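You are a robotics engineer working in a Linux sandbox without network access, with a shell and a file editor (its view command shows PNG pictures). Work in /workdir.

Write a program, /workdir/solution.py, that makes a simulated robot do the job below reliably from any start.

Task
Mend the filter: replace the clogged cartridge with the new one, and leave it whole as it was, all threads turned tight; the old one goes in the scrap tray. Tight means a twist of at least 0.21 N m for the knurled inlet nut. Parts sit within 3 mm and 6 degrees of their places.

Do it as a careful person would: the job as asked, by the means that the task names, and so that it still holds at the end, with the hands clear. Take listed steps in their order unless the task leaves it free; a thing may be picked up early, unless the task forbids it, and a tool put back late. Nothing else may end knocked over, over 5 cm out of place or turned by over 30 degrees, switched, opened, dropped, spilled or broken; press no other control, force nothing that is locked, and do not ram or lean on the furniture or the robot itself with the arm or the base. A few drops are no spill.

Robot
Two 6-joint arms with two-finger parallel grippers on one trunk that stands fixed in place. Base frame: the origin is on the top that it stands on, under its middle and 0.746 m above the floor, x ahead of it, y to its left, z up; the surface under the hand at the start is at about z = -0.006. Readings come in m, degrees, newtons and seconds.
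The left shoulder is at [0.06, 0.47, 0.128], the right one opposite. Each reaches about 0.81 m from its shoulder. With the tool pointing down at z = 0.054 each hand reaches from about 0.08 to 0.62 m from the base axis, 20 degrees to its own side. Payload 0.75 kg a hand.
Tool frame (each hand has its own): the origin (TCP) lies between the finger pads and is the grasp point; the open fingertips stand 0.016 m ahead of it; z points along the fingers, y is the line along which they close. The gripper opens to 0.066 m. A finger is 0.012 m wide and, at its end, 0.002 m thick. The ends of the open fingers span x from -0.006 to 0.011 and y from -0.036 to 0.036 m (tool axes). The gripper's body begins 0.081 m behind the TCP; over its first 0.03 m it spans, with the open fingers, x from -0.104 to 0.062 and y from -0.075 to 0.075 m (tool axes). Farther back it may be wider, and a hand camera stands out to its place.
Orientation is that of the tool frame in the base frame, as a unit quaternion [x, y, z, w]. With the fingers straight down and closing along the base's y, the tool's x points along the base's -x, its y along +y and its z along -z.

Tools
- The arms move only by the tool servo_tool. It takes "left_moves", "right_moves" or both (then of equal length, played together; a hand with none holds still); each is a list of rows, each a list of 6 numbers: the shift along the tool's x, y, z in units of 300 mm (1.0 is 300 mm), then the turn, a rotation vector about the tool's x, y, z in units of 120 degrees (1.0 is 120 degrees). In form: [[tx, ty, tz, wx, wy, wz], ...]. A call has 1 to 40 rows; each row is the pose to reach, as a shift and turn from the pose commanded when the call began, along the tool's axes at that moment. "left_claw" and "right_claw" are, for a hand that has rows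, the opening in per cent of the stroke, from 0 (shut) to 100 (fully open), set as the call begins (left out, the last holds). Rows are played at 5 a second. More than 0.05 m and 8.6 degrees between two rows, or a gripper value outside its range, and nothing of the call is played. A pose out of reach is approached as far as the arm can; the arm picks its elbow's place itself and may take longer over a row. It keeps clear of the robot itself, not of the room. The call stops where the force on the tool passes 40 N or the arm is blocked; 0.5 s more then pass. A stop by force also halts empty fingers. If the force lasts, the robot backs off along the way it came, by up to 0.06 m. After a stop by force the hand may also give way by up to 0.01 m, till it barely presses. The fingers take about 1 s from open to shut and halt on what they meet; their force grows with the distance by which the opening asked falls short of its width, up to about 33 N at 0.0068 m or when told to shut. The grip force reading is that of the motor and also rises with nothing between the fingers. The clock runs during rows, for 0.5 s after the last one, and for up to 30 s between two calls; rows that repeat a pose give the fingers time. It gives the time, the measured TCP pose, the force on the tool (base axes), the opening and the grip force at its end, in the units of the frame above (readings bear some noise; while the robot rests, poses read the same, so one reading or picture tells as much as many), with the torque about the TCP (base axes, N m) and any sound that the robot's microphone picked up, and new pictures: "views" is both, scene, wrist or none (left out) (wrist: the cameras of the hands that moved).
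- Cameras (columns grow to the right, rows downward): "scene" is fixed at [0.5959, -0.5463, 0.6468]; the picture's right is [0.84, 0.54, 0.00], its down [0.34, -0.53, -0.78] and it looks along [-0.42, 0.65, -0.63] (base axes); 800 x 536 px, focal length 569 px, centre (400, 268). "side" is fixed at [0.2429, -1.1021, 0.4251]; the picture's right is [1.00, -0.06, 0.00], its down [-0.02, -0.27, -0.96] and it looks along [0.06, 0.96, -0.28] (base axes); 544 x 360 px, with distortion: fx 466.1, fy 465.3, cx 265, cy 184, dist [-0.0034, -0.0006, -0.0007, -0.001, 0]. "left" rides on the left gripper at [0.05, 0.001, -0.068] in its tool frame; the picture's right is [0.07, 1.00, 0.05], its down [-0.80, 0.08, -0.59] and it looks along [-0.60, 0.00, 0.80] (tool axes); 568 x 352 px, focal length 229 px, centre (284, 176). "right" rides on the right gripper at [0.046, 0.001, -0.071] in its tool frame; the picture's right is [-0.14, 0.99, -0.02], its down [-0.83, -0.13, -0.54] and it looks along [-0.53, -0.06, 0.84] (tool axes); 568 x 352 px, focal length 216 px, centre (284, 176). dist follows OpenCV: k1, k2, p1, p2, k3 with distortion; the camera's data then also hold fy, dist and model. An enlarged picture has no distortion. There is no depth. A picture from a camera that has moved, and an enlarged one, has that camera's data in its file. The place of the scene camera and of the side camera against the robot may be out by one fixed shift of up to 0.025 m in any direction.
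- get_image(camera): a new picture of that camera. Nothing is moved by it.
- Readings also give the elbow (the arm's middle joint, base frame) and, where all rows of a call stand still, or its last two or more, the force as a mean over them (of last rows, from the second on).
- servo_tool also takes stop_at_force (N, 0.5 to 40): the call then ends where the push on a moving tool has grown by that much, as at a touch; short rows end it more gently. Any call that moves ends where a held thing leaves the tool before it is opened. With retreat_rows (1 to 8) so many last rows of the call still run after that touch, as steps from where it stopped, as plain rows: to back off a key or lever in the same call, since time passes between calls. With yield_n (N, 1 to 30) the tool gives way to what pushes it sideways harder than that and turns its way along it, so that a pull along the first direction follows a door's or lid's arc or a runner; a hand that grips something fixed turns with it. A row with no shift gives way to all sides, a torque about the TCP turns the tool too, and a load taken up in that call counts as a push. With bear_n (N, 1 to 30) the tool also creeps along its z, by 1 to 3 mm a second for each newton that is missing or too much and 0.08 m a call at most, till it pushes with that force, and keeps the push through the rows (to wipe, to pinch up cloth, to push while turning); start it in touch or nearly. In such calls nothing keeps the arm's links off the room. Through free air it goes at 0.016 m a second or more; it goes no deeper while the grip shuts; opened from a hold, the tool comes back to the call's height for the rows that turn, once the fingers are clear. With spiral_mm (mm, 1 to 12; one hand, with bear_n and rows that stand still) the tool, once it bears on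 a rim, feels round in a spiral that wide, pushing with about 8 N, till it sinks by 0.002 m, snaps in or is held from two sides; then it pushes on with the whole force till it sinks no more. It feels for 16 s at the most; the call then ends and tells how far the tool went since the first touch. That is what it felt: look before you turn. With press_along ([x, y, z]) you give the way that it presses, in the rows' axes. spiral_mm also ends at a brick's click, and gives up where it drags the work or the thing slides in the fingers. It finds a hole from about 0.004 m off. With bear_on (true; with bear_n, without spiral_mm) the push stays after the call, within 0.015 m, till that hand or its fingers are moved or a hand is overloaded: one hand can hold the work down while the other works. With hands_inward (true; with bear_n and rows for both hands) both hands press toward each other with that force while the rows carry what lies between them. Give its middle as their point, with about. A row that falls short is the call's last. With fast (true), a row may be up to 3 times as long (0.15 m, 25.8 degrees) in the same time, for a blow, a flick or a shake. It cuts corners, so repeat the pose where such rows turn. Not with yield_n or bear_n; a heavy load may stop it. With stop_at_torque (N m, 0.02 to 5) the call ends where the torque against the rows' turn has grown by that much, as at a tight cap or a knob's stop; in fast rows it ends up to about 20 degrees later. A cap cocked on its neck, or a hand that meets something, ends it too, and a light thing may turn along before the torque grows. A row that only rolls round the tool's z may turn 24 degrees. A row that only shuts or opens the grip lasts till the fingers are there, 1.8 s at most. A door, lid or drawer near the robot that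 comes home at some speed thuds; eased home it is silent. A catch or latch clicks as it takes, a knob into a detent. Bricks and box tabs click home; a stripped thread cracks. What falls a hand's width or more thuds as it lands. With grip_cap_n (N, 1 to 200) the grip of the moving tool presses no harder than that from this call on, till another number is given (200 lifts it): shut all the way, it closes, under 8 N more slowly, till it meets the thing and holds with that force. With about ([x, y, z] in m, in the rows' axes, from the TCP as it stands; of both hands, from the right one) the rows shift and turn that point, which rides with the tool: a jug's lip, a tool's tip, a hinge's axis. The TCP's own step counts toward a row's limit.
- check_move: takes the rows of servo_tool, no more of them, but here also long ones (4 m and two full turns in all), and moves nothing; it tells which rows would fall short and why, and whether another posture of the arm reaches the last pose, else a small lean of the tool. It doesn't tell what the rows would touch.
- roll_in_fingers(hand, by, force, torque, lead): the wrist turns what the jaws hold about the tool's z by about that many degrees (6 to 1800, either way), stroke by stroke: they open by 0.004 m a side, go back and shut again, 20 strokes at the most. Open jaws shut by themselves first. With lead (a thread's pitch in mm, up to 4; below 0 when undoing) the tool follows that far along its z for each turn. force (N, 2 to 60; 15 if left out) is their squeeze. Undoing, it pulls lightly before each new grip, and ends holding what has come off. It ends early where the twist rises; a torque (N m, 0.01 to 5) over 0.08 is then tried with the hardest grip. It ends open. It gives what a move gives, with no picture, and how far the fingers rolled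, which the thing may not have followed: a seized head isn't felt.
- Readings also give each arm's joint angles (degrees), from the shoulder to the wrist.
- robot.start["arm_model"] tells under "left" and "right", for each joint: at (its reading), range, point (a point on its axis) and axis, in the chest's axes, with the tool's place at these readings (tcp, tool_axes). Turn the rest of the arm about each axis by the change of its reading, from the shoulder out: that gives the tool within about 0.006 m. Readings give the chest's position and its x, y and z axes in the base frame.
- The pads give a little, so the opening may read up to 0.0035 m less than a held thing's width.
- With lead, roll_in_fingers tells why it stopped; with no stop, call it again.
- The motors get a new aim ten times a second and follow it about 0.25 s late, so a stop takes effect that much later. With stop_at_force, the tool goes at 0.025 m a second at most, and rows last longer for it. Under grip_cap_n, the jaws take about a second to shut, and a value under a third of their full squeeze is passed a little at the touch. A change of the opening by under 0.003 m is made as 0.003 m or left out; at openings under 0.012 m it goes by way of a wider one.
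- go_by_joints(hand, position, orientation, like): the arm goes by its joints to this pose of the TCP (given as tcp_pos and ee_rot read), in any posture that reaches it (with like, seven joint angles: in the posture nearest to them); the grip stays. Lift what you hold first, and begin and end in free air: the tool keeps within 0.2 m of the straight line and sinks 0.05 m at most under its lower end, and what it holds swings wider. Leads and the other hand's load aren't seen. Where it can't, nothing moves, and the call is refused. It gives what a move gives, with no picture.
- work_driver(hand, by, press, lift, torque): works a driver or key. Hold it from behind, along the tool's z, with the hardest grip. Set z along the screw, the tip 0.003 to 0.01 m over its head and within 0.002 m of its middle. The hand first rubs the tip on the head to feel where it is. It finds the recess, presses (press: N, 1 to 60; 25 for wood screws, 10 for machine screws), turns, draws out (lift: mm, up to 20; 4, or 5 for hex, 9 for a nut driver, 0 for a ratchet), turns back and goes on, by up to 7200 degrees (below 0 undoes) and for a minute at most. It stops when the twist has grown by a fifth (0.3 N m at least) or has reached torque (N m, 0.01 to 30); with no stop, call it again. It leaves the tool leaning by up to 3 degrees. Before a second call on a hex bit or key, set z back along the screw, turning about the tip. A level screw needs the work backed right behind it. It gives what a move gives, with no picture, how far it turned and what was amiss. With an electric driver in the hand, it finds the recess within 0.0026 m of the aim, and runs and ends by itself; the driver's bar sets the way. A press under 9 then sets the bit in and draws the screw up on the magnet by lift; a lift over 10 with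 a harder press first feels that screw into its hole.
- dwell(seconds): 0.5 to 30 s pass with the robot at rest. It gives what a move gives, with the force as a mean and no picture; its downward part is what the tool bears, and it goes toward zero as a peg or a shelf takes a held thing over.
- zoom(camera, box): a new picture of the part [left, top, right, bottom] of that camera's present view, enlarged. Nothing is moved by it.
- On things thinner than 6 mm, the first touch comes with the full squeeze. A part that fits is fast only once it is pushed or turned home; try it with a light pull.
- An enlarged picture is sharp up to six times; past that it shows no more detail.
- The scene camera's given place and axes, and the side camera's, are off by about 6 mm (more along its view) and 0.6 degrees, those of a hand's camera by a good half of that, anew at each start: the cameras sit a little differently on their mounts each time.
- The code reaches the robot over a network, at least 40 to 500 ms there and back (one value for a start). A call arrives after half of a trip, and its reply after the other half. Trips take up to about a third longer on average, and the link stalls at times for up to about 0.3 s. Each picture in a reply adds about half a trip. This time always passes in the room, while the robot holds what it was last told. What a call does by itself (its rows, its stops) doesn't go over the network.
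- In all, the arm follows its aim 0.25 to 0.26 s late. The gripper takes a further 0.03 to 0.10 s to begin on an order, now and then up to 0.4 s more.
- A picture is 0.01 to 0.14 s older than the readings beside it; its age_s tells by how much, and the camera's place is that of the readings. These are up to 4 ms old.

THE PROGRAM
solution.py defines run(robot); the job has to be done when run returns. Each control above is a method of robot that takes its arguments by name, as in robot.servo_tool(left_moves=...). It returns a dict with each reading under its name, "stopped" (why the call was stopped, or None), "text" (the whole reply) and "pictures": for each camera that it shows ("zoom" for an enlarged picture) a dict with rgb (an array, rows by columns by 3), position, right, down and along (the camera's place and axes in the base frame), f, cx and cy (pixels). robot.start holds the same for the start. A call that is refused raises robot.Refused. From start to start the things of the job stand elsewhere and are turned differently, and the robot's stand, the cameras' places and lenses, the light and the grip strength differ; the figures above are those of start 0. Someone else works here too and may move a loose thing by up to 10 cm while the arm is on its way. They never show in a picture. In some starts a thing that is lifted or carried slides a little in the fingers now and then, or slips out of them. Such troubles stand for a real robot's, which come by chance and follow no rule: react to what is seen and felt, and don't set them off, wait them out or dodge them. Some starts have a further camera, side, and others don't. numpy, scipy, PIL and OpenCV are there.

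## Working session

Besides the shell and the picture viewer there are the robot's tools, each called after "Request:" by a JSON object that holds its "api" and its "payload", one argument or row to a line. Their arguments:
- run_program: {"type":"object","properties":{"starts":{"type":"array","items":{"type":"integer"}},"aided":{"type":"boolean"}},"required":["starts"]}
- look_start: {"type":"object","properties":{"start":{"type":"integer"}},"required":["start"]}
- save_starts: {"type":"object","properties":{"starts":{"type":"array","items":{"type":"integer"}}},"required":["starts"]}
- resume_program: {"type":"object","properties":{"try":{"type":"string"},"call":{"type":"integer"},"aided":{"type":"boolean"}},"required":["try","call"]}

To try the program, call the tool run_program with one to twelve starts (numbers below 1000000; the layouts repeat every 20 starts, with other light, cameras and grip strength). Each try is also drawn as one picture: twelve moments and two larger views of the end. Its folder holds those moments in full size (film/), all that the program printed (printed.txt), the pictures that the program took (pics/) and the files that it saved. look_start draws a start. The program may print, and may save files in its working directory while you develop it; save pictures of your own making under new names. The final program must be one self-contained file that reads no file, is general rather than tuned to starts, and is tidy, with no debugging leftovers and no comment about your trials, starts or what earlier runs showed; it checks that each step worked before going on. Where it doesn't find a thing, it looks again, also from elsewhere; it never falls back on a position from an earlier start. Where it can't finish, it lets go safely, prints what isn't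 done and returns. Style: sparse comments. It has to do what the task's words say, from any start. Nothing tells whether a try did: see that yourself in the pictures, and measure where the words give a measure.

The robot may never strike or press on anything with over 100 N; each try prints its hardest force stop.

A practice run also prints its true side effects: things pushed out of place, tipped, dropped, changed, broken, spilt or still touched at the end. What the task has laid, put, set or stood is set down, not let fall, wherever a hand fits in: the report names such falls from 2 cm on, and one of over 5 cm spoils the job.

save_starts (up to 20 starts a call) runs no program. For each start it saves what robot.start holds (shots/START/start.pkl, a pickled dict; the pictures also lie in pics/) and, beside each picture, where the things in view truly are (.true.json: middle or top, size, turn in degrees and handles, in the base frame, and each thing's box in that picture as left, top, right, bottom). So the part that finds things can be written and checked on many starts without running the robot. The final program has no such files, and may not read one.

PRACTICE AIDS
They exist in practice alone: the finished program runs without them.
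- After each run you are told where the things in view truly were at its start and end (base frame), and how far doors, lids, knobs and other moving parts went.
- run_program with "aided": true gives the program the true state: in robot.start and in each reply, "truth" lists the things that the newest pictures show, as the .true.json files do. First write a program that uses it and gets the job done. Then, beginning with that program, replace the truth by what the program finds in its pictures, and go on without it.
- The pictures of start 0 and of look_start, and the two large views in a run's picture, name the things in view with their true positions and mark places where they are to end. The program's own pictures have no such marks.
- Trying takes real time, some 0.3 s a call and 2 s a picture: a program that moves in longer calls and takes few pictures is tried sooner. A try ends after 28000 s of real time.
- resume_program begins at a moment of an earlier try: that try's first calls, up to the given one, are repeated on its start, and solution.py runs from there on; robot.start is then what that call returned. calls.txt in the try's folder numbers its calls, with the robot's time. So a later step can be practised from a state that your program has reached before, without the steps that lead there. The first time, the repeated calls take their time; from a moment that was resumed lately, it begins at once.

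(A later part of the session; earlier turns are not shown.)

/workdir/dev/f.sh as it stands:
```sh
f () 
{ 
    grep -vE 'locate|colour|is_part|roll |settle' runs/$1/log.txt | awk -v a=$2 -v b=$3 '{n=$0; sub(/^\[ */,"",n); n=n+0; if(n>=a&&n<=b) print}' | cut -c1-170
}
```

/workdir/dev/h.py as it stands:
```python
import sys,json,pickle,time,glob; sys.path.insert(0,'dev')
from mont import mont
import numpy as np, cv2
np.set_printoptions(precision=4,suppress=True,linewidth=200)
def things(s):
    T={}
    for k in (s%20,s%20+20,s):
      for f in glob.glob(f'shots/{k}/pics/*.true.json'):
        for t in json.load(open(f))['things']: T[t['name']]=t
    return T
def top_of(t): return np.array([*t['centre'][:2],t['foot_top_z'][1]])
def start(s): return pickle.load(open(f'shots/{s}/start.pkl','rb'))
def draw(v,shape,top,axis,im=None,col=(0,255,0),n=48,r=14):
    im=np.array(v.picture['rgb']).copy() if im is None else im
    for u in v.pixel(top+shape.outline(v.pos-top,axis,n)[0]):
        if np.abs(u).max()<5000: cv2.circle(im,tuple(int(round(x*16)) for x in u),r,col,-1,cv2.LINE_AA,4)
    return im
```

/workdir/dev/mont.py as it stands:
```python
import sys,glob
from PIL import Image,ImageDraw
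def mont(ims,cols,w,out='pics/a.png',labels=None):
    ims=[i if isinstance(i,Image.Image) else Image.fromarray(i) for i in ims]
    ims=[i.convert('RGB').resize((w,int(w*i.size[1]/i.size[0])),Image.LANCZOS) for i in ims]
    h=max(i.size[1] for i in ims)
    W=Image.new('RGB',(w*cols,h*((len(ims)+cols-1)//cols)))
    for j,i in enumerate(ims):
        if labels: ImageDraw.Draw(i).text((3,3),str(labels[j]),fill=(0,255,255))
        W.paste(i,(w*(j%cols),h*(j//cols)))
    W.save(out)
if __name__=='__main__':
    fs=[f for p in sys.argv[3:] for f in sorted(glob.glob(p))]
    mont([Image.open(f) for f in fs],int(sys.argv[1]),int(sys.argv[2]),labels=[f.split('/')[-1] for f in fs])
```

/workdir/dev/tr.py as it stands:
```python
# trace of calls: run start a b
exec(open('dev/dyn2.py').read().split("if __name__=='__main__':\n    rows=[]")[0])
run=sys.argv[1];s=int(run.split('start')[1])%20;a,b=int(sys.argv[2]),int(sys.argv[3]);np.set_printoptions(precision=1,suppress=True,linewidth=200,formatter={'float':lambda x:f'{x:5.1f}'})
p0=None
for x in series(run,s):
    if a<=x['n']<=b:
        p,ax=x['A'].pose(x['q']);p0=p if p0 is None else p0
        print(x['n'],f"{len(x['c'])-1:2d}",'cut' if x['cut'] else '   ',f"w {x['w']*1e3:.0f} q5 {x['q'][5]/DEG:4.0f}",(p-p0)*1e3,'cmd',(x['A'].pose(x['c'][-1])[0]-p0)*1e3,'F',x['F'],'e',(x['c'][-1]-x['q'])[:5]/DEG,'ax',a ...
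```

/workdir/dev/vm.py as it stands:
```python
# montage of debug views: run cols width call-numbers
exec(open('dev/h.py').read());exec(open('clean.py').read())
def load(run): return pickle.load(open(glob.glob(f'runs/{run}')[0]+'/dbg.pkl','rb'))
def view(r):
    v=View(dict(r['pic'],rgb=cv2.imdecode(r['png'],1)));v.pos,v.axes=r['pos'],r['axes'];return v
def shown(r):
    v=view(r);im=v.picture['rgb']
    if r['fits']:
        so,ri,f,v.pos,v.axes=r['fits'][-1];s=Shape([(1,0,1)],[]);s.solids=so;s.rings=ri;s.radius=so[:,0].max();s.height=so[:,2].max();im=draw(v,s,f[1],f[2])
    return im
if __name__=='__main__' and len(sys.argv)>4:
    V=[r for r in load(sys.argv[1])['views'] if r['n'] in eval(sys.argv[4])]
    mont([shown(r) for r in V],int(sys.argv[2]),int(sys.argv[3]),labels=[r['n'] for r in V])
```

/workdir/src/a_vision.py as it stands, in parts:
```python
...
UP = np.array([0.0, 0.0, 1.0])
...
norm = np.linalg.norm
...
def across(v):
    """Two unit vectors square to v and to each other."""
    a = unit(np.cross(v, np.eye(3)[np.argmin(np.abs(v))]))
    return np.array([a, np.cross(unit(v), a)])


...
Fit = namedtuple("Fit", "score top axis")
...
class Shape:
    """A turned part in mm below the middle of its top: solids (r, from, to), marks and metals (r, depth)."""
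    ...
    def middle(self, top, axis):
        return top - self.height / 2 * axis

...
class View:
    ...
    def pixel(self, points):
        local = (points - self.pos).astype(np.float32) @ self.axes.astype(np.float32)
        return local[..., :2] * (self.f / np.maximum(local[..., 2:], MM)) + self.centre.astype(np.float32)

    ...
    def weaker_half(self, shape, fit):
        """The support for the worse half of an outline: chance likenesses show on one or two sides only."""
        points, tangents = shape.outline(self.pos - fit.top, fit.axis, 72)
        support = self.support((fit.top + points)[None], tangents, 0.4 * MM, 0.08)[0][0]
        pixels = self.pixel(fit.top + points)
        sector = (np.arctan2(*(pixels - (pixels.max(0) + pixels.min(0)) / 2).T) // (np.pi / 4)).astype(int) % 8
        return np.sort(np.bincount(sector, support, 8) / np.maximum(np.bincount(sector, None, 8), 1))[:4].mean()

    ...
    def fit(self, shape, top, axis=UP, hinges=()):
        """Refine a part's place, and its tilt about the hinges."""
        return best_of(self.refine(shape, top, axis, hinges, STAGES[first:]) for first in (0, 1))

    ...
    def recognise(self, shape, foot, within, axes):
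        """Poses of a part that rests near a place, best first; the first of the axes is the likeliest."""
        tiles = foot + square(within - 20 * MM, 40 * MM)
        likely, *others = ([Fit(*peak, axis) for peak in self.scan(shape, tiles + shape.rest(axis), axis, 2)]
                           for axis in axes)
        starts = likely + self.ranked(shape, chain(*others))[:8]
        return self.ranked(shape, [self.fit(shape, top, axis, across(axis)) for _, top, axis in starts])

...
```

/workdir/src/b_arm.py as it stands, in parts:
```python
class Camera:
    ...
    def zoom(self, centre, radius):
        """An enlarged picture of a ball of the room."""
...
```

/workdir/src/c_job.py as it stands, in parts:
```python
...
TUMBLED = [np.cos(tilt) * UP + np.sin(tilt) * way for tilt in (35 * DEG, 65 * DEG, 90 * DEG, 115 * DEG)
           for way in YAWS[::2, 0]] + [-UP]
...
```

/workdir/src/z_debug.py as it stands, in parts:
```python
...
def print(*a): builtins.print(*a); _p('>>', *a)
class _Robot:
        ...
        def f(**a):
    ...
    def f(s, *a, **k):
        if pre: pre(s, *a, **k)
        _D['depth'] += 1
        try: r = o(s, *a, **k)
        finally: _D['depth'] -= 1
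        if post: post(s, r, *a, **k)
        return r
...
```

View /workdir/pics/a.png

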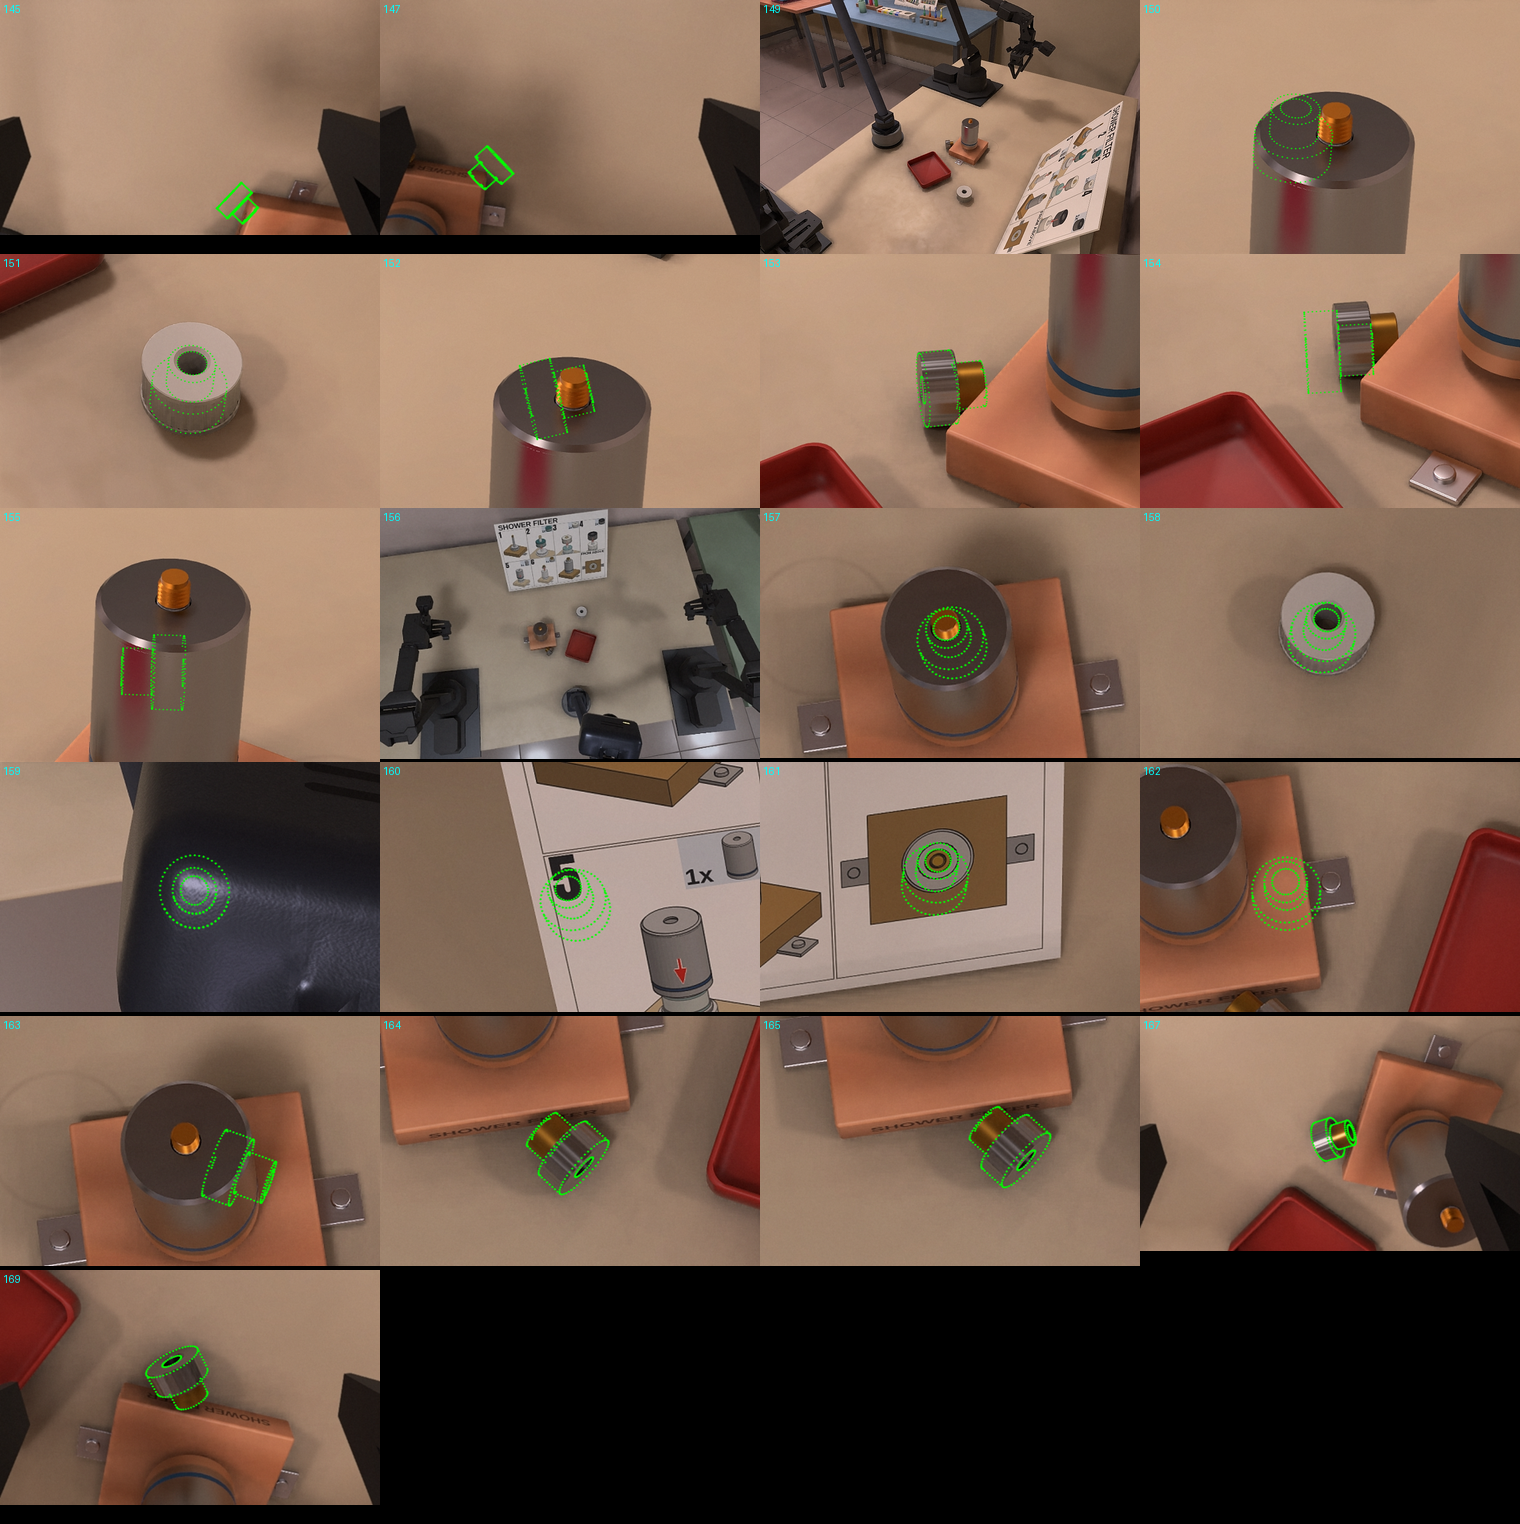

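```bash
cd /workdir && . dev/f.sh; f 018_start1 570 700 | grep -E 'confirmed|plan|feel|>>' | cut -c1-150; awk '{n=$0; sub(/^\[ */,"",n); n=n+0; if(n>=711&&n<=750) print}' runs/018_start1/log.txt | grep -v 'is_part False 0.[0-3]' | cut -c1-140; ls runs/018_start1/pics | wc -l; ls runs/018_start1/pics | tail -3; python3 dev/tr.py 018_start18 290 293
```

```text
[570  1066] >> DROP nut [-76.1  37.7 160. ]
[574  1072]  plan left [234.3 150.9 162.4] q [-59.2 -98.2 121.5  -9.2  25.6  19.2] lean 42
[576  1077] >> the nut is not where it was
[582  1093]    confirmed [175.6 171.2   6.4] [-0. -0. -1.] TRUE []
[582  1093]  plan left [175.9 171.2  12.7] q [-81.8 -77.3 129.8  51.7  27.4  83.2] lean 29
[593  1117]  feel True left [-0.3 -0.3 17.1] F [-3.6, 4.2, 11.5]
[594  1119] >> the fingers found no room beside the nut
[601  1142]    confirmed [176.1 171.2   6. ] [-0. -0. -1.] TRUE []
[601  1142]  plan left [176.3 171.3  12.4] q [-81.8 -77.2 130.1  53.   27.1 -98.2] lean 29
[613  1161]  feel True left [ 0.6 -1.6 17.8] F [-1.1, 0.0, 4.0]
[614  1163] >> the fingers found no room beside the nut
[620  1182]    confirmed [176.  171.2   6.4] [-0. -0. -1.] TRUE []
[620  1182]  plan left [176.2 171.3  12.8] q [-81.6 -77.4 129.9  51.8  27.1  83.1] lean 29
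[630  1205]  feel True left [ 1.   1.4 17.7] F [-2.5, -0.6, 5.9]
[631  1206] >> the fingers found no room beside the nut
[637  1226]    confirmed [176.  170.9   5.9] [-0. -0. -1.] TRUE []
[637  1226]  plan left [176.2 171.   12.3] q [-82.1 -77.2 130.3  54.5  27.1 -99.9] lean 29
[646  1242]  feel True left [ 0.8 -0.1 17.5] F [0.5, 0.8, 5.9]
[647  1244] >> the fingers found no room beside the nut
[653  1263]    confirmed [176.  171.1   6.2] [-0. -0. -1.] TRUE []
[653  1263]  plan left [176.3 171.2  12.6] q [-81.4 -77.5 130.2  52.3  26.5  82.5] lean 29
[666  1290]  feel True left [ 0.9 -1.9 18.2] F [-2.5, 4.5, 8.4]
[667  1292] >> the fingers found no room beside the nut
[674  1314]    confirmed [175.9 171.2   6.1] [-0. -0. -1.] TRUE []
[674  1314]  plan left [176.1 171.3  12.5] q [-81.5 -77.3 129.8  51.1  27.1 -96.1] lean 28
[687  1336]  feel False left [0.3 0.3 0.1] F [-0.2, -0.3, 2.4]
[698  1355]   feel True left [ 0.8 -1.7 12.3] F [0.3, 2.3, 5.0]
[700  1358]  plan left [108.8 153.5  16.8] q [-78.8 -79.8 128.3 -10.5  22.3  20.7] lean 20
[711  1375]  feel False left [-1.8 -0.3 -1.3] F [-0.3, -2.2, 2.5]
[715  1380]  grip nut 0.47 [18.8 -0.2 12. ] [57.  0.] w 0.0295 top-foot [-135.8   33.1   26.3] TRUE err [-10.1   5.7 -35.1] tilt 115
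[715  1380] STEP nut filter
[715  1380]  spot [108.  172.   18.3] bare 80.0 inland 0.179
[715  1380]  SET_DOWN left [108.  172.   18.3]
[717  1385]   grip nut 0.54 [18.9 -0.7 12.1] [57.  0.] w 0.0295 top-foot [-134.1   38.4   41.1] TRUE err [-11.5   9.  -24.3] tilt 60
[723  1394]   feel True left [ 0.5 -0.8  7.8] F [0.2, 2.1, 4.9]
[725  1397]  plan left [108.5 154.3  11.1] q [-81.3 -70.7 114.    0.   46.7   8.6] lean 0
[727  1400]   locate left r16 score 0.19 [107.8 176.4  18.6] d [-0.6  5.2  3.8] tilt [ 2.9 45.7]
[727  1400]  sight nut False [108.5 171.2  14.8] TRUE err [ -3.5   0.2 -14.2] tilt 90
[727  1400] >> the nut is not where it was
[727  1400] STEP nut filter
[727  1400]  RECOVER nut
[729  1405]   CONFIRM nut [108.5 160.   -7.4] [ -2.5 865.9 500.2]
[731  1409]     recognise left 0.45 m 0.97 [101.3 167.5   7.3] axis [ 0.1  1.  -0. ]
[731  1409]     is_part False 0.45 half 0.18 m 0.97 axis [ 0.1  1.  -0. ]
[731  1409]     is_part False 0.40 half 0.18 m 0.92 axis [ 0.   0.9 -0.4]
[733  1417]     recognise left 0.39 m 0.68 [ 99.4 169.4  12.5] axis [0.1 1.  0.1]
[733  1417]    not confirmed TRUE [([0.112, 0.171, 0.01], 90)]
[733  1417]   SEARCH nut
[736  1428]    recognise scene 0.34 m 0.35 [254.9 -10.3  22.7] axis [ 0. -0.  1.]
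[737  1428]    recognise scene 0.24 m 0.47 [ 99.3 174.3   8.1] axis [-0.   0.1  1. ]
[738  1428]    recognise scene 0.20 m 0.28 [328.3  79.6 -20.8] axis [-0.   0.1  1. ]
[739  1428]    recognise scene 0.27 m -0.34 [400.  425.1  -9.3] axis [ 0.1 -0.   1. ]
[740  1428]    recognise scene 0.54 m 0.97 [106.5 164.4   0.1] axis [0.1 1.  0. ]
[740  1428]    is_part True 0.54 half 0.30 m 0.97 axis [0.1 1.  0. ]
[741  1428]    recognise scene 0.34 m 0.33 [249.   -8.9  43.6] axis [-0.3  0.5  0.8]
[742  1428]    recognise scene 0.44 m 0.85 [316.8 -29.    8.3] axis [-0.9 -0.2 -0.5]
[742  1428]    is_part False 0.44 half 0.04 m 0.85 axis [-0.9 -0.2 -0.5]
[743  1428]    recognise scene 0.33 m 0.98 [404.  425.2 -12.9] axis [ 0.9  0.  -0.5]
[744  1428]    recognise scene 0.44 m 0.85 [308.2 -20.2  20.7] axis [-0.9 -0.2 -0.5]
[744  1428]    is_part False 0.44 half 0.05 m 0.85 axis [-0.9 -0.2 -0.5]
[745  1428]    recognise scene 0.23 m 0.63 [287.7  96.9  29. ] axis [0.9 0.2 0.5]
[745  1428]    CONFIRM nut [103.2 166.8  -7.4] [ 86.3 996.2   7.6]
[747  1460]      recognise left 0.47 m 0.97 [102.5 163.7  -1.1] axis [ 0.1  1.  -0. ]
[747  1460]      is_part False 0.47 half 0.17 m 0.97 axis [ 0.1  1.  -0. ]
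[747  1460]      is_part False 0.45 half 0.17 m 0.96 axis [ 0.1  1.  -0.1]
[749  1468]      recognise left 0.39 m 0.77 [100.9 169.2   8.4] axis [ 0.2  1.  -0. ]
[749  1468]     not confirmed TRUE [([0.112, 0.171, 0.01], 90)]
994
998_right.png
999_zoom.json
999_zoom.png
291 18 cut w 51 q5  -72 [  0.0   0.0   0.0] cmd [125.3 -83.7  37.6] F [  2.6  -1.3   6.4] e [ -1.5  -3.6   9.3  63.9 -10.7] ax [  5.2  20.6]
292 12     w 51 q5  -71 [-10.8 -16.1  43.8] cmd [ -9.5 -21.1  50.0] F [ -1.2  -0.1  -5.8] e [ -0.0  -0.8  -0.8   0.8   0.4] ax [  4.2  21.6]
293 12     w 51 q5 -132 [122.9 -74.8  23.9] cmd [126.8 -73.2  24.4] F [ -0.3  -0.7   1.0] e [  0.2   0.1   0.5   1.2   0.5] ax [ 39.7 -12.7]
```

```bash
cd /workdir && python3 - <<'E'
exec(open('dev/h.py').read())
fs=[f'runs/018_start1/pics/{n}_zoom.png' for n in (574,576,580,582,584,727,731,733,740,747,749)]
import os
fs=[f for f in fs if os.path.exists(f)]+['runs/018_start18/pics/%d_zoom.png'%n for n in (211,290,294,342,344,346,402,404,406)]
mont([cv2.imread(f)[...,::-1] for f in fs],5,310,labels=[f[-12:-9] for f in fs])
E
```

```text
[ WARN:0@0.047] global loadsave.cpp:275 findDecoder imread_('runs/018_start18/pics/211_zoom.png'): can't open/read file: check file path/integrity
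Traceback (most recent call last):
  File "<stdin>", line 5, in <module>
TypeError: 'NoneType' object is not subscriptable
```

View /workdir/pics/a.png

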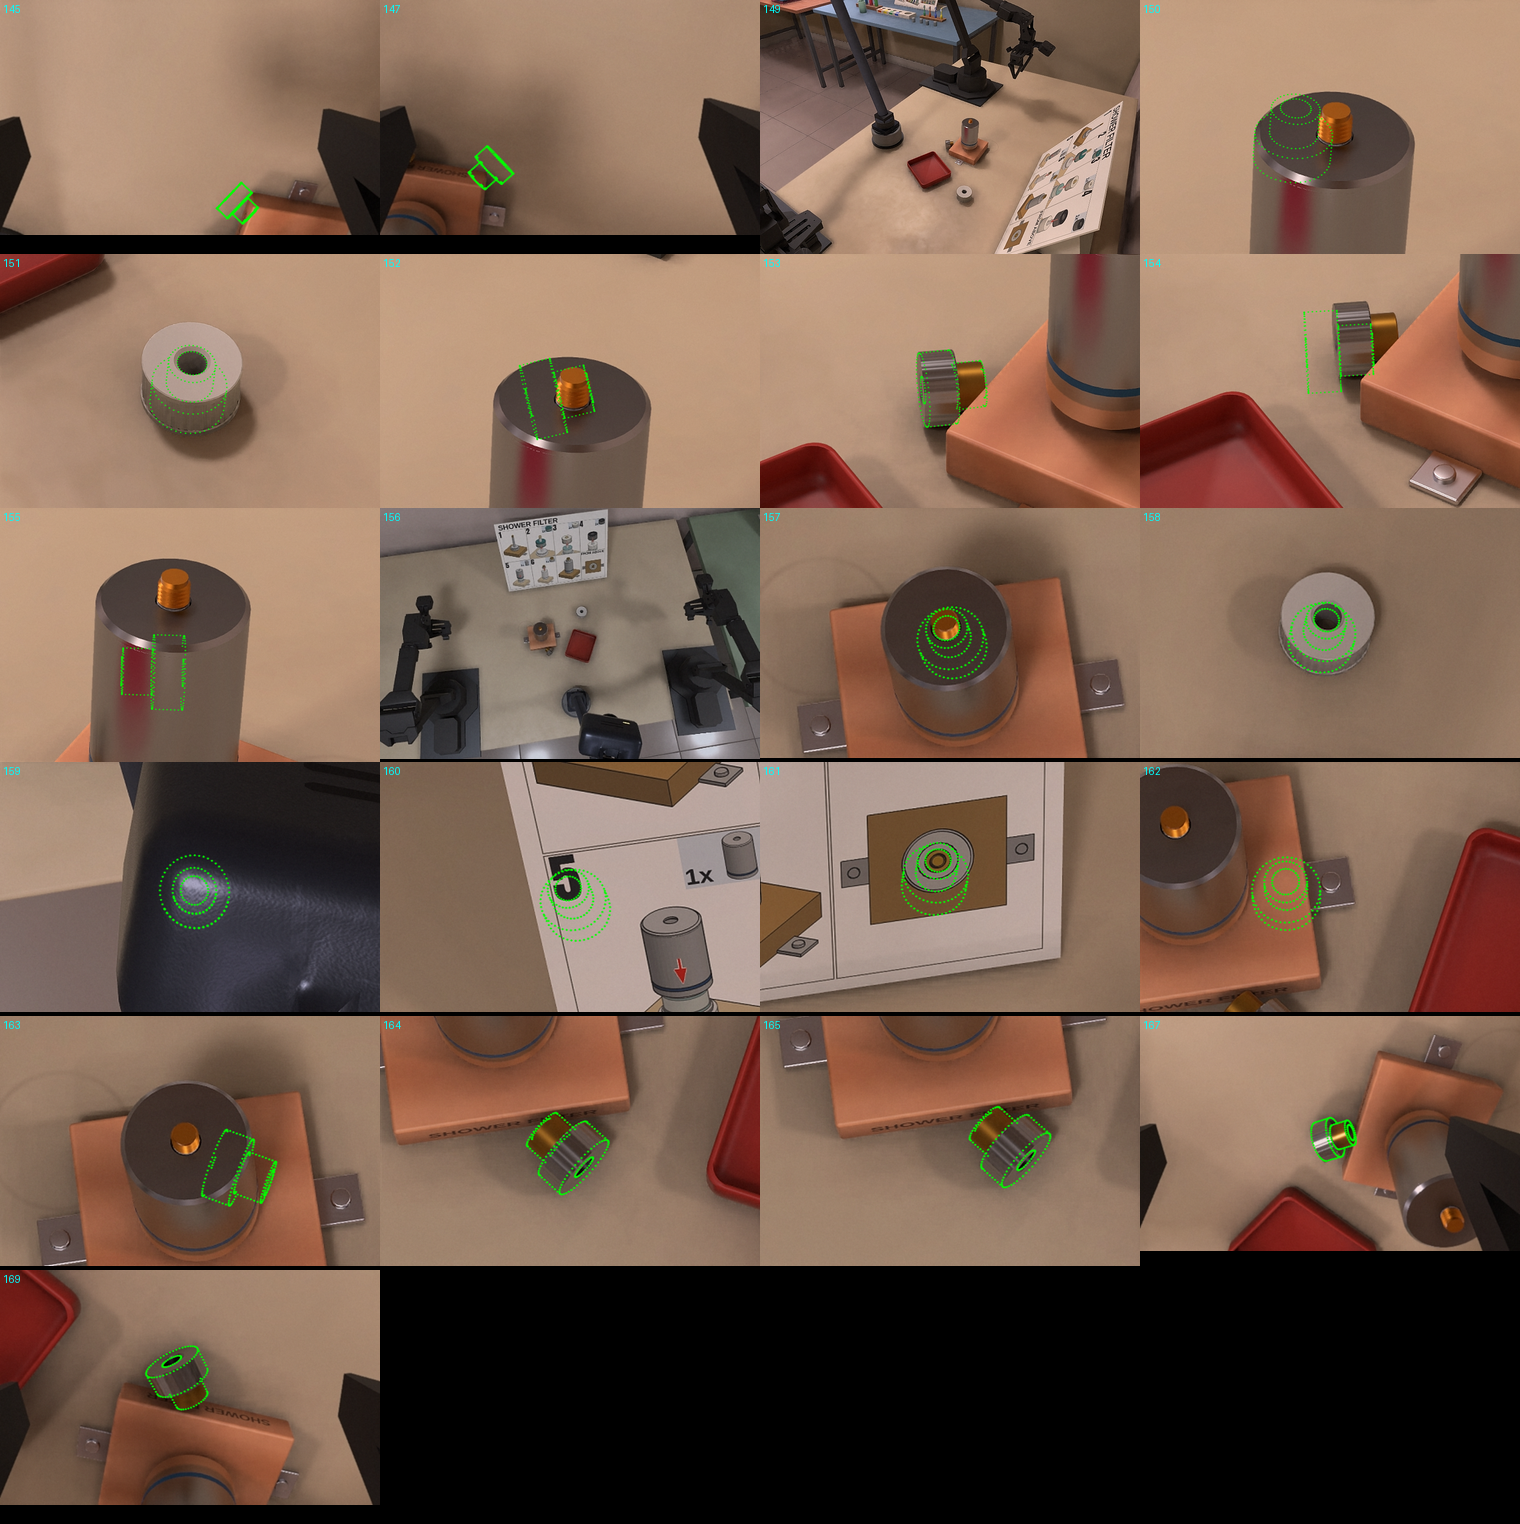

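```bash
cd /workdir && ls runs/018_start18/pics | head -4; ls runs/018_start18/pics | wc -l; ls runs/018_start1/pics | grep png | sort -n | sed -n '60,125p' | tr '\n' ' '; cat runs/018_start1/pics/999_zoom.json | head -c 600; du -sh runs; df -h /workdir | tail -1; free -m
```

```text
000_left.json
000_left.png
000_right.json
000_right.png
382
291_zoom.png 304_zoom.png 306_zoom.png 308_zoom.png 320_zoom.png 322_left.png 324_zoom.png 334_zoom.png 336_zoom.png 349_zoom.png 355_zoom.png 357_zoom.png 359_zoom.png 361_zoom.png 363_zoom.png 368_zoom.png 370_zoom.png 372_zoom.png 376_zoom.png 379_zoom.png 381_zoom.png 385_zoom.png 387_zoom.png 389_zoom.png 399_zoom.png 401_zoom.png 414_zoom.png 416_zoom.png 431_zoom.png 437_zoom.png 440_zoom.png 442_zoom.png 453_zoom.png 455_zoom.png 476_zoom.png 479_zoom.png 481_zoom.png 490_zoom.png 497_zoom.png 499_zoom.png 501_zoom.png 511_zoom.png 513_zoom.png 531_zoom.png 534_zoom.png 536_zoom.png 540_zoom.png 542_zoom.png 545_scene.png 546_zoom.png 547_zoom.png 548_zoom.png 549_zoom.png 550_zoom.png 551_zoom.png 553_zoom.png 555_zoom.png 557_zoom.png 579_zoom.png 581_zoom.png 602_zoom.png 605_zoom.png 607_zoom.png 621_zoom.png 627_zoom.png 629_zoom.png {"position": [0.1943, -0.1238, 0.3132], "right": [-0.1841, 0.981, -0.06], "down": [0.8094, 0.1861, 0.557], "along": [0.5576, 0.054, -0.8284], "f": 980.6, "cx": -72.0, "cy": 462.7, "age_s": 0.025}3.6G	runs
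/dev/vda        252G  5.1G   77G   7% /
               total        used        free      shared  buff/cache   available
Mem:            3984         384        3467          13         369        3599
Swap:              0           0           0
```

```bash
cd /workdir && python3 - <<'E'
exec(open('dev/vm.py').read().split("if __name__")[0])
fs=sorted(glob.glob('runs/018_start1/pics/*zoom.png'),key=lambda f:int(f.split('/')[-1].split('_')[0]))
N=lambda f:int(f.split('/')[-1].split('_')[0])
print([N(f) for f in fs if 640<N(f)<900])
E
grep -c . runs/018_start18/calls.txt; sed -n 180,215p runs/018_start18/calls.txt | cut -c1-120
```

```text
[653, 655, 657, 673, 675, 678, 690, 693, 695, 707, 709, 712, 729, 731, 733, 747, 749, 760, 773, 775, 785, 789, 791, 794, 795, 796, 797, 798, 799, 800, 801, 802, 803, 805, 807, 810, 811, 812, 813, 814, 815, 816, 817, 818, 819, 820, 821, 824, 826, 829, 830, 831, 832, 833, 835, 837, 839, 840, 841, 842, 844, 845, 846, 848, 850, 852, 855, 856, 857, 858, 859, 860, 861, 862, 863, 865, 868, 870, 873, 874, 875, 876, 877, 878, 879, 880, 883, 884, 885, 886, 888, 889, 890, 891, 892, 895, 896, 897, 898, 899]
789
180 336.2 s zoom
181 338.7 s servo_tool
182 340.5 s servo_tool
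183 341.7 s servo_tool
184 344.7 s dwell
185 347.5 s servo_tool
186 347.8 s zoom
187 355.3 s servo_tool
188 355.6 s zoom
189 367.2 s servo_tool
190 367.4 s get_image
191 369.1 s zoom
192 369.9 s zoom
193 370.7 s zoom
194 371.5 s zoom
195 372.3 s zoom
196 373.1 s zoom
197 386.6 s zoom
198 388.3 s zoom
199 390.0 s zoom
200 391.6 s zoom
201 393.3 s zoom
202 395.0 s zoom
203 405.4 s servo_tool
204 406.6 s servo_tool
205 406.9 s zoom
206 414.9 s servo_tool
207 415.2 s zoom
208 424.2 s servo_tool
209 424.5 s zoom
210 430.8 s servo_tool
211 431.1 s zoom
212 432.8 s servo_tool
213 435.6 s dwell
214 441.7 s servo_tool
215 441.9 s zoom
```

```bash
cd /workdir && python3 - <<'E'
exec(open('dev/vm.py').read().split("if __name__")[0])
ns=(621,627,629,775,785,789,791,799,805,807)
ims=[cv2.imread(f'runs/018_start1/pics/{n}_zoom.png')[...,::-1] for n in ns]
ms=(211,290,294,342,344,346,402,404,406,326)
V=[r for r in load('018_start18')['views'] if r['n'] in ms]
mont(ims+[shown(r) for r in V],5,310,labels=list(ns)+[r['n'] for r in V])
E
```

```text
(no output)
```

View /workdir/pics/a.png

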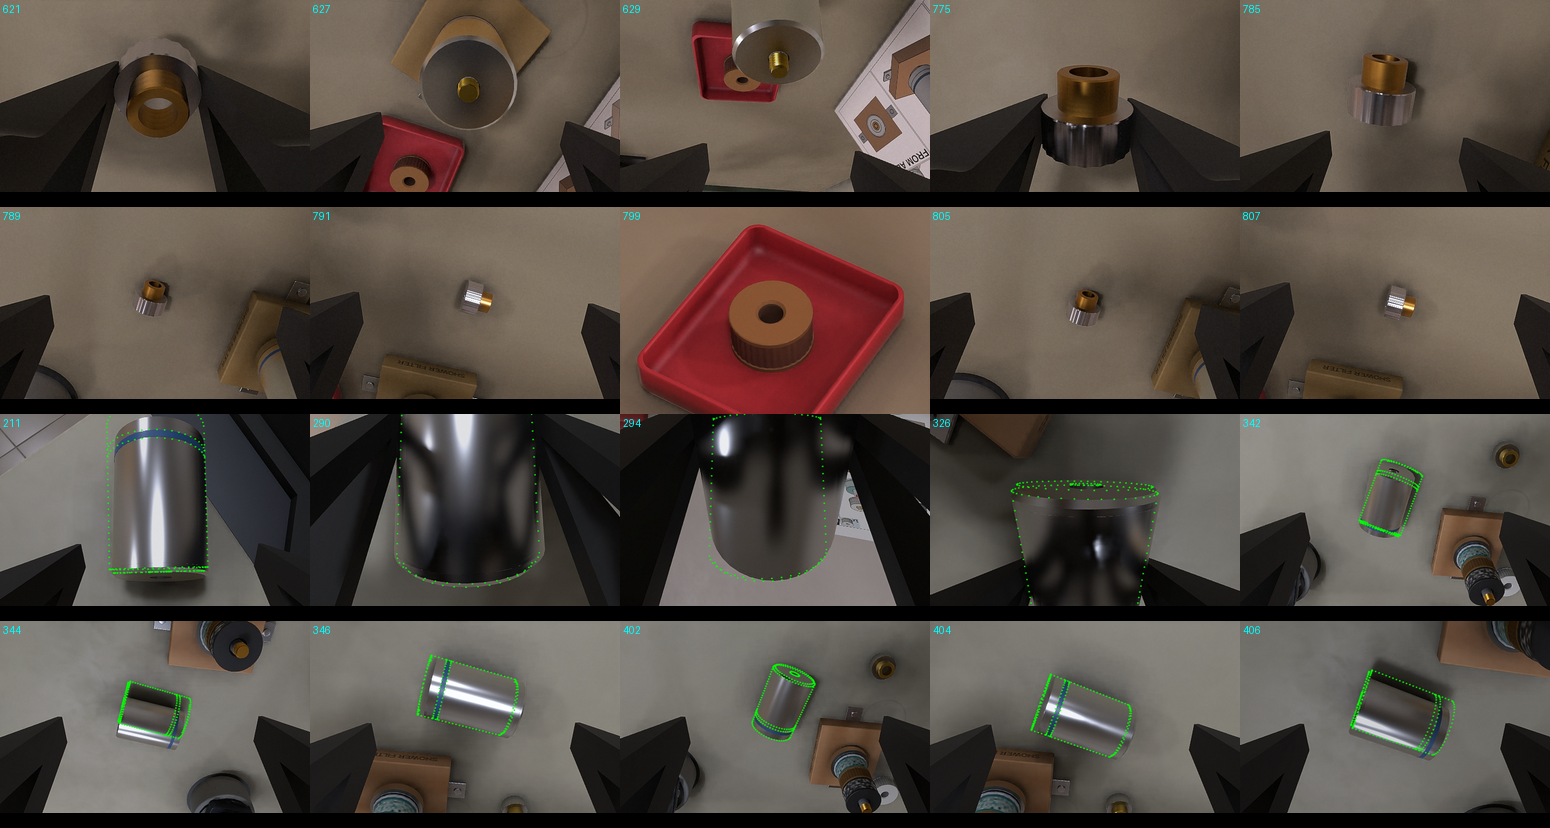

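```bash
cd /workdir && grep -E 'recognise s' runs/018_start18/log.txt | awk '$5>0.42||$6>0.42' | sed -n 1,12p | cut -c1-110; python3 - <<'E'
exec(open('dev/vm.py').read().split("if __name__")[0])
D=load('018_start18');ims=[];lab=[]
for r in D['views']:
    t=r['truth'].get('filter shell')
    if r['n'] in (211,266,270,306,310,338,346,368,404,406,197,355) and t:
        v=view(r);c=np.array(t['centre'])+[.005,.003,0];u=v.pixel(c);h=v.f*.06/norm(c-v.pos)
        M=np.array([[190/h,0,190-u[0]*190/h],[0,190/h,190-u[1]*190/h]])
        ims.append(np.uint8(np.clip(cv2.warpAffine(v.picture['rgb'],M,(380,380),flags=cv2.INTER_CUBIC)*1.5,0,255)));lab.append(r['n'])
mont(ims,4,380,labels=lab)
E
```

```text
[  4    12] recognise scene 0.51 m 0.00 [287.6 104.8 120.3] axis [-0.1  0.1  1. ]
[ 57   106]   recognise scene 0.74 m 0.00 [357.3  62.9   8.9] axis [-0. -0.  1.]
[ 58   106]   recognise scene 0.28 m 0.00 [-43.3  58.1  12. ] axis [-0.1 -0.1  1. ]
[ 59   106]   recognise scene 0.30 m 0.00 [159.3 277.  -32.4] axis [ 0.  -0.1  1. ]
[ 60   106]   recognise scene 0.19 m 0.00 [300.4  87.2   9. ] axis [0. 0. 1.]
[ 61   106]   recognise scene 0.20 m 0.00 [ 119.7 -400.4    0.2] axis [ 0.1 -0.   1. ]
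[ 62   106]   recognise scene 0.27 m 0.00 [-23.4  30.    3.5] axis [-0.1 -0.1  1. ]
[191   367]    recognise scene 0.34 m 0.00 [235.1 164.4  20.4] axis [-0.1  0.1  1. ]
[192   367]    recognise scene 0.29 m 0.00 [61.2 -6.1 56.1] axis [ 0.1 -0.1  1. ]
[193   367]    recognise scene 0.24 m 0.00 [ 312.5 -120.8   49.3] axis [0. 0. 1.]
[194   367]    recognise scene 0.35 m 0.00 [227.6 180.5  -9.7] axis [-0.  -0.1  1. ]
[195   367]    recognise scene 0.25 m 0.00 [283.9  96.8  21. ] axis [-0.1  0.   1. ]
```

View /workdir/pics/a.png

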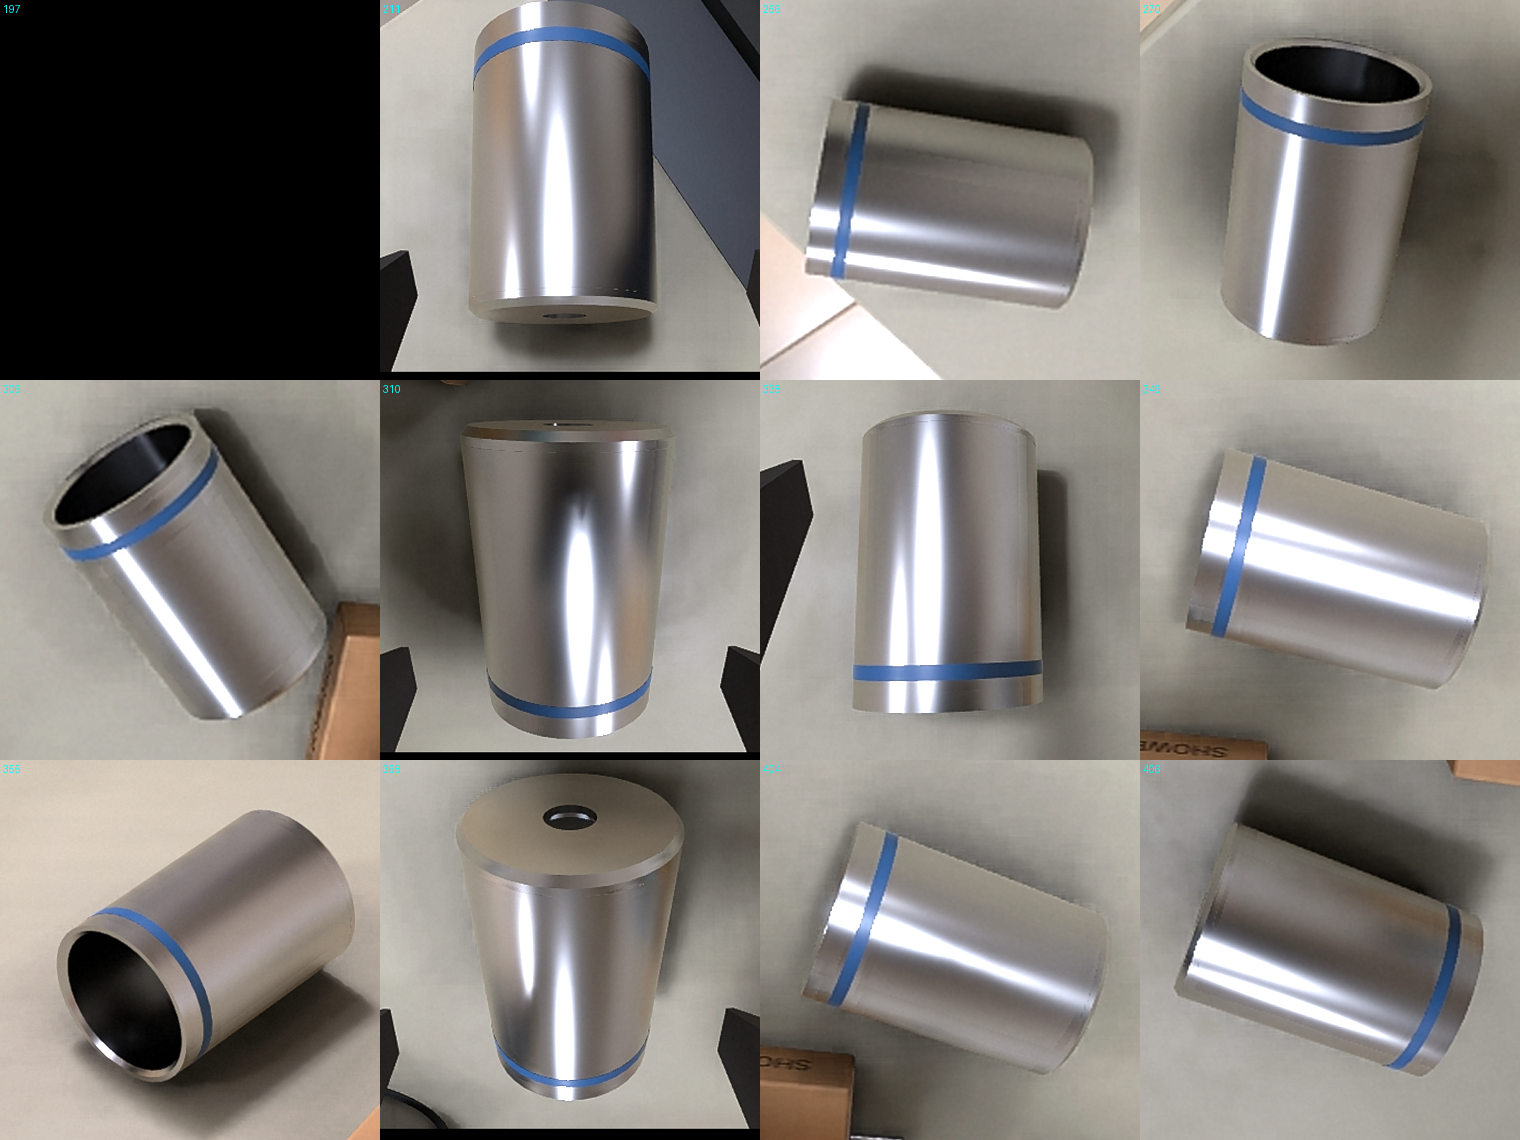

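```bash
cd /workdir && python3 - <<'E'
exec(open('dev/vm.py').read().split("if __name__")[0])
np.set_printoptions(precision=2)
D=load('018_start18')
V=[(view(r),r) for r in D['views'] if r['n'] in (211,266,270,306,310,338,346,368,404,406,355,402,342,344)]
def mk(b,k,L=81,ri=23.8): return Shape([(27.5, 2, L)], [(25.4, 0), (6, 0), (27.5, b), (27.5, b+4), (ri, L)], k)
F=[]
for v,r in V:
    t=r['truth']['filter shell'];sh=mk(69,r['scale'])
    f=v.recognise(sh,np.r_[t['centre'][:2],0]+[.005,.003,.001],.02,[UP,*TUMBLED])[0];F.append(f)
    print(r['n'],round(f.score,2),round(v.weaker_half(sh,f),2),(sh.middle(f.top,f.axis)-t['centre'])*1e3,f.axis)
for b,L,ri in [(67,81,23.8),(68,81,23.8),(68.5,81,23.8),(69,81,23.8),(70,81,23.8),(68.5,81,24.5),(68.5,81,25),(67.5,80,24.5),(69.5,82,24.5)]:
    print(b,L,ri,np.mean([v.fit(mk(b,r['scale'],L,ri),f.top,f.axis,across(f.axis)).score for (v,r),f in zip(V,F)]).round(3))
for run in sorted(glob.glob('runs/017_*'))[:8]:
    r=[r for r in load(run[5:])['views'] if r['fits']][0];v=view(r);f=Fit(*r['fits'][-1][2])
    print(run,[round(float(v.fit(Shape([(9.85, 0.4, 13), (15.8, 13.3, 26),(27.5, 28, 107)],[(6.2,0),(25.4,26),(27.5,b),(27.5,b+4)]),f.top,f.axis,across(f.axis)).score),2) for b in (89,92,94.5,96)])
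E
```

```text
211 0.59 0.47 [-0.2   3.56 -2.28] [ 0.85 -0.52 -0.1 ]
266 0.63 0.48 [2.98 1.7  5.12] [ 0.76 -0.65 -0.03]
270 0.71 0.58 [ 5.15 -1.5  -1.54] [ 0.76 -0.64  0.04]
306 0.74 0.62 [ 6.46  1.07 -2.16] [ 0.75 -0.65  0.05]
310 0.63 0.52 [4.27 4.22 2.43] [ 0.75 -0.66  0.  ]
338 0.65 0.55 [5.15 4.25 2.69] [-0.01  1.   -0.01]
342 0.57 0.44 [4.97 4.82 3.39] [-0.01  1.   -0.01]
344 0.53 0.37 [12.25  5.43  4.12] [-0.07  1.   -0.  ]
346 0.51 0.28 [4.32 3.96 4.46] [ 0.02  1.   -0.02]
355 0.68 0.65 [ 4.68 12.84 -2.81] [0.02 1.   0.01]
368 0.63 0.53 [4.98 4.68 2.19] [-0.01  1.   -0.01]
402 0.59 0.49 [4.79 4.75 2.87] [ 0.09  1.   -0.01]
404 0.58 0.43 [4.99 4.98 1.18] [0.08 1.   0.02]
406 0.65 0.53 [4.72 4.02 2.09] [ 0.08  1.   -0.02]
67 81 23.8 0.543
68 81 23.8 0.592
68.5 81 23.8 0.613
69 81 23.8 0.632
70 81 23.8 0.621
68.5 81 24.5 0.615
68.5 81 25 0.616
67.5 80 24.5 0.594
69.5 82 24.5 0.624
runs/017_start1 [0.55, 0.54, 0.55, 0.56]
runs/017_start13 [0.55, 0.57, 0.59, 0.6]
runs/017_start14 [0.56, 0.53, 0.55, 0.56]
runs/017_start15 [0.61, 0.63, 0.67, 0.67]
runs/017_start16 [0.48, 0.5, 0.55, 0.55]
runs/017_start18 [0.51, 0.55, 0.59, 0.6]
runs/017_start19 [0.46, 0.52, 0.55, 0.58]
runs/017_start2 [0.56, 0.6, 0.64, 0.64]
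```

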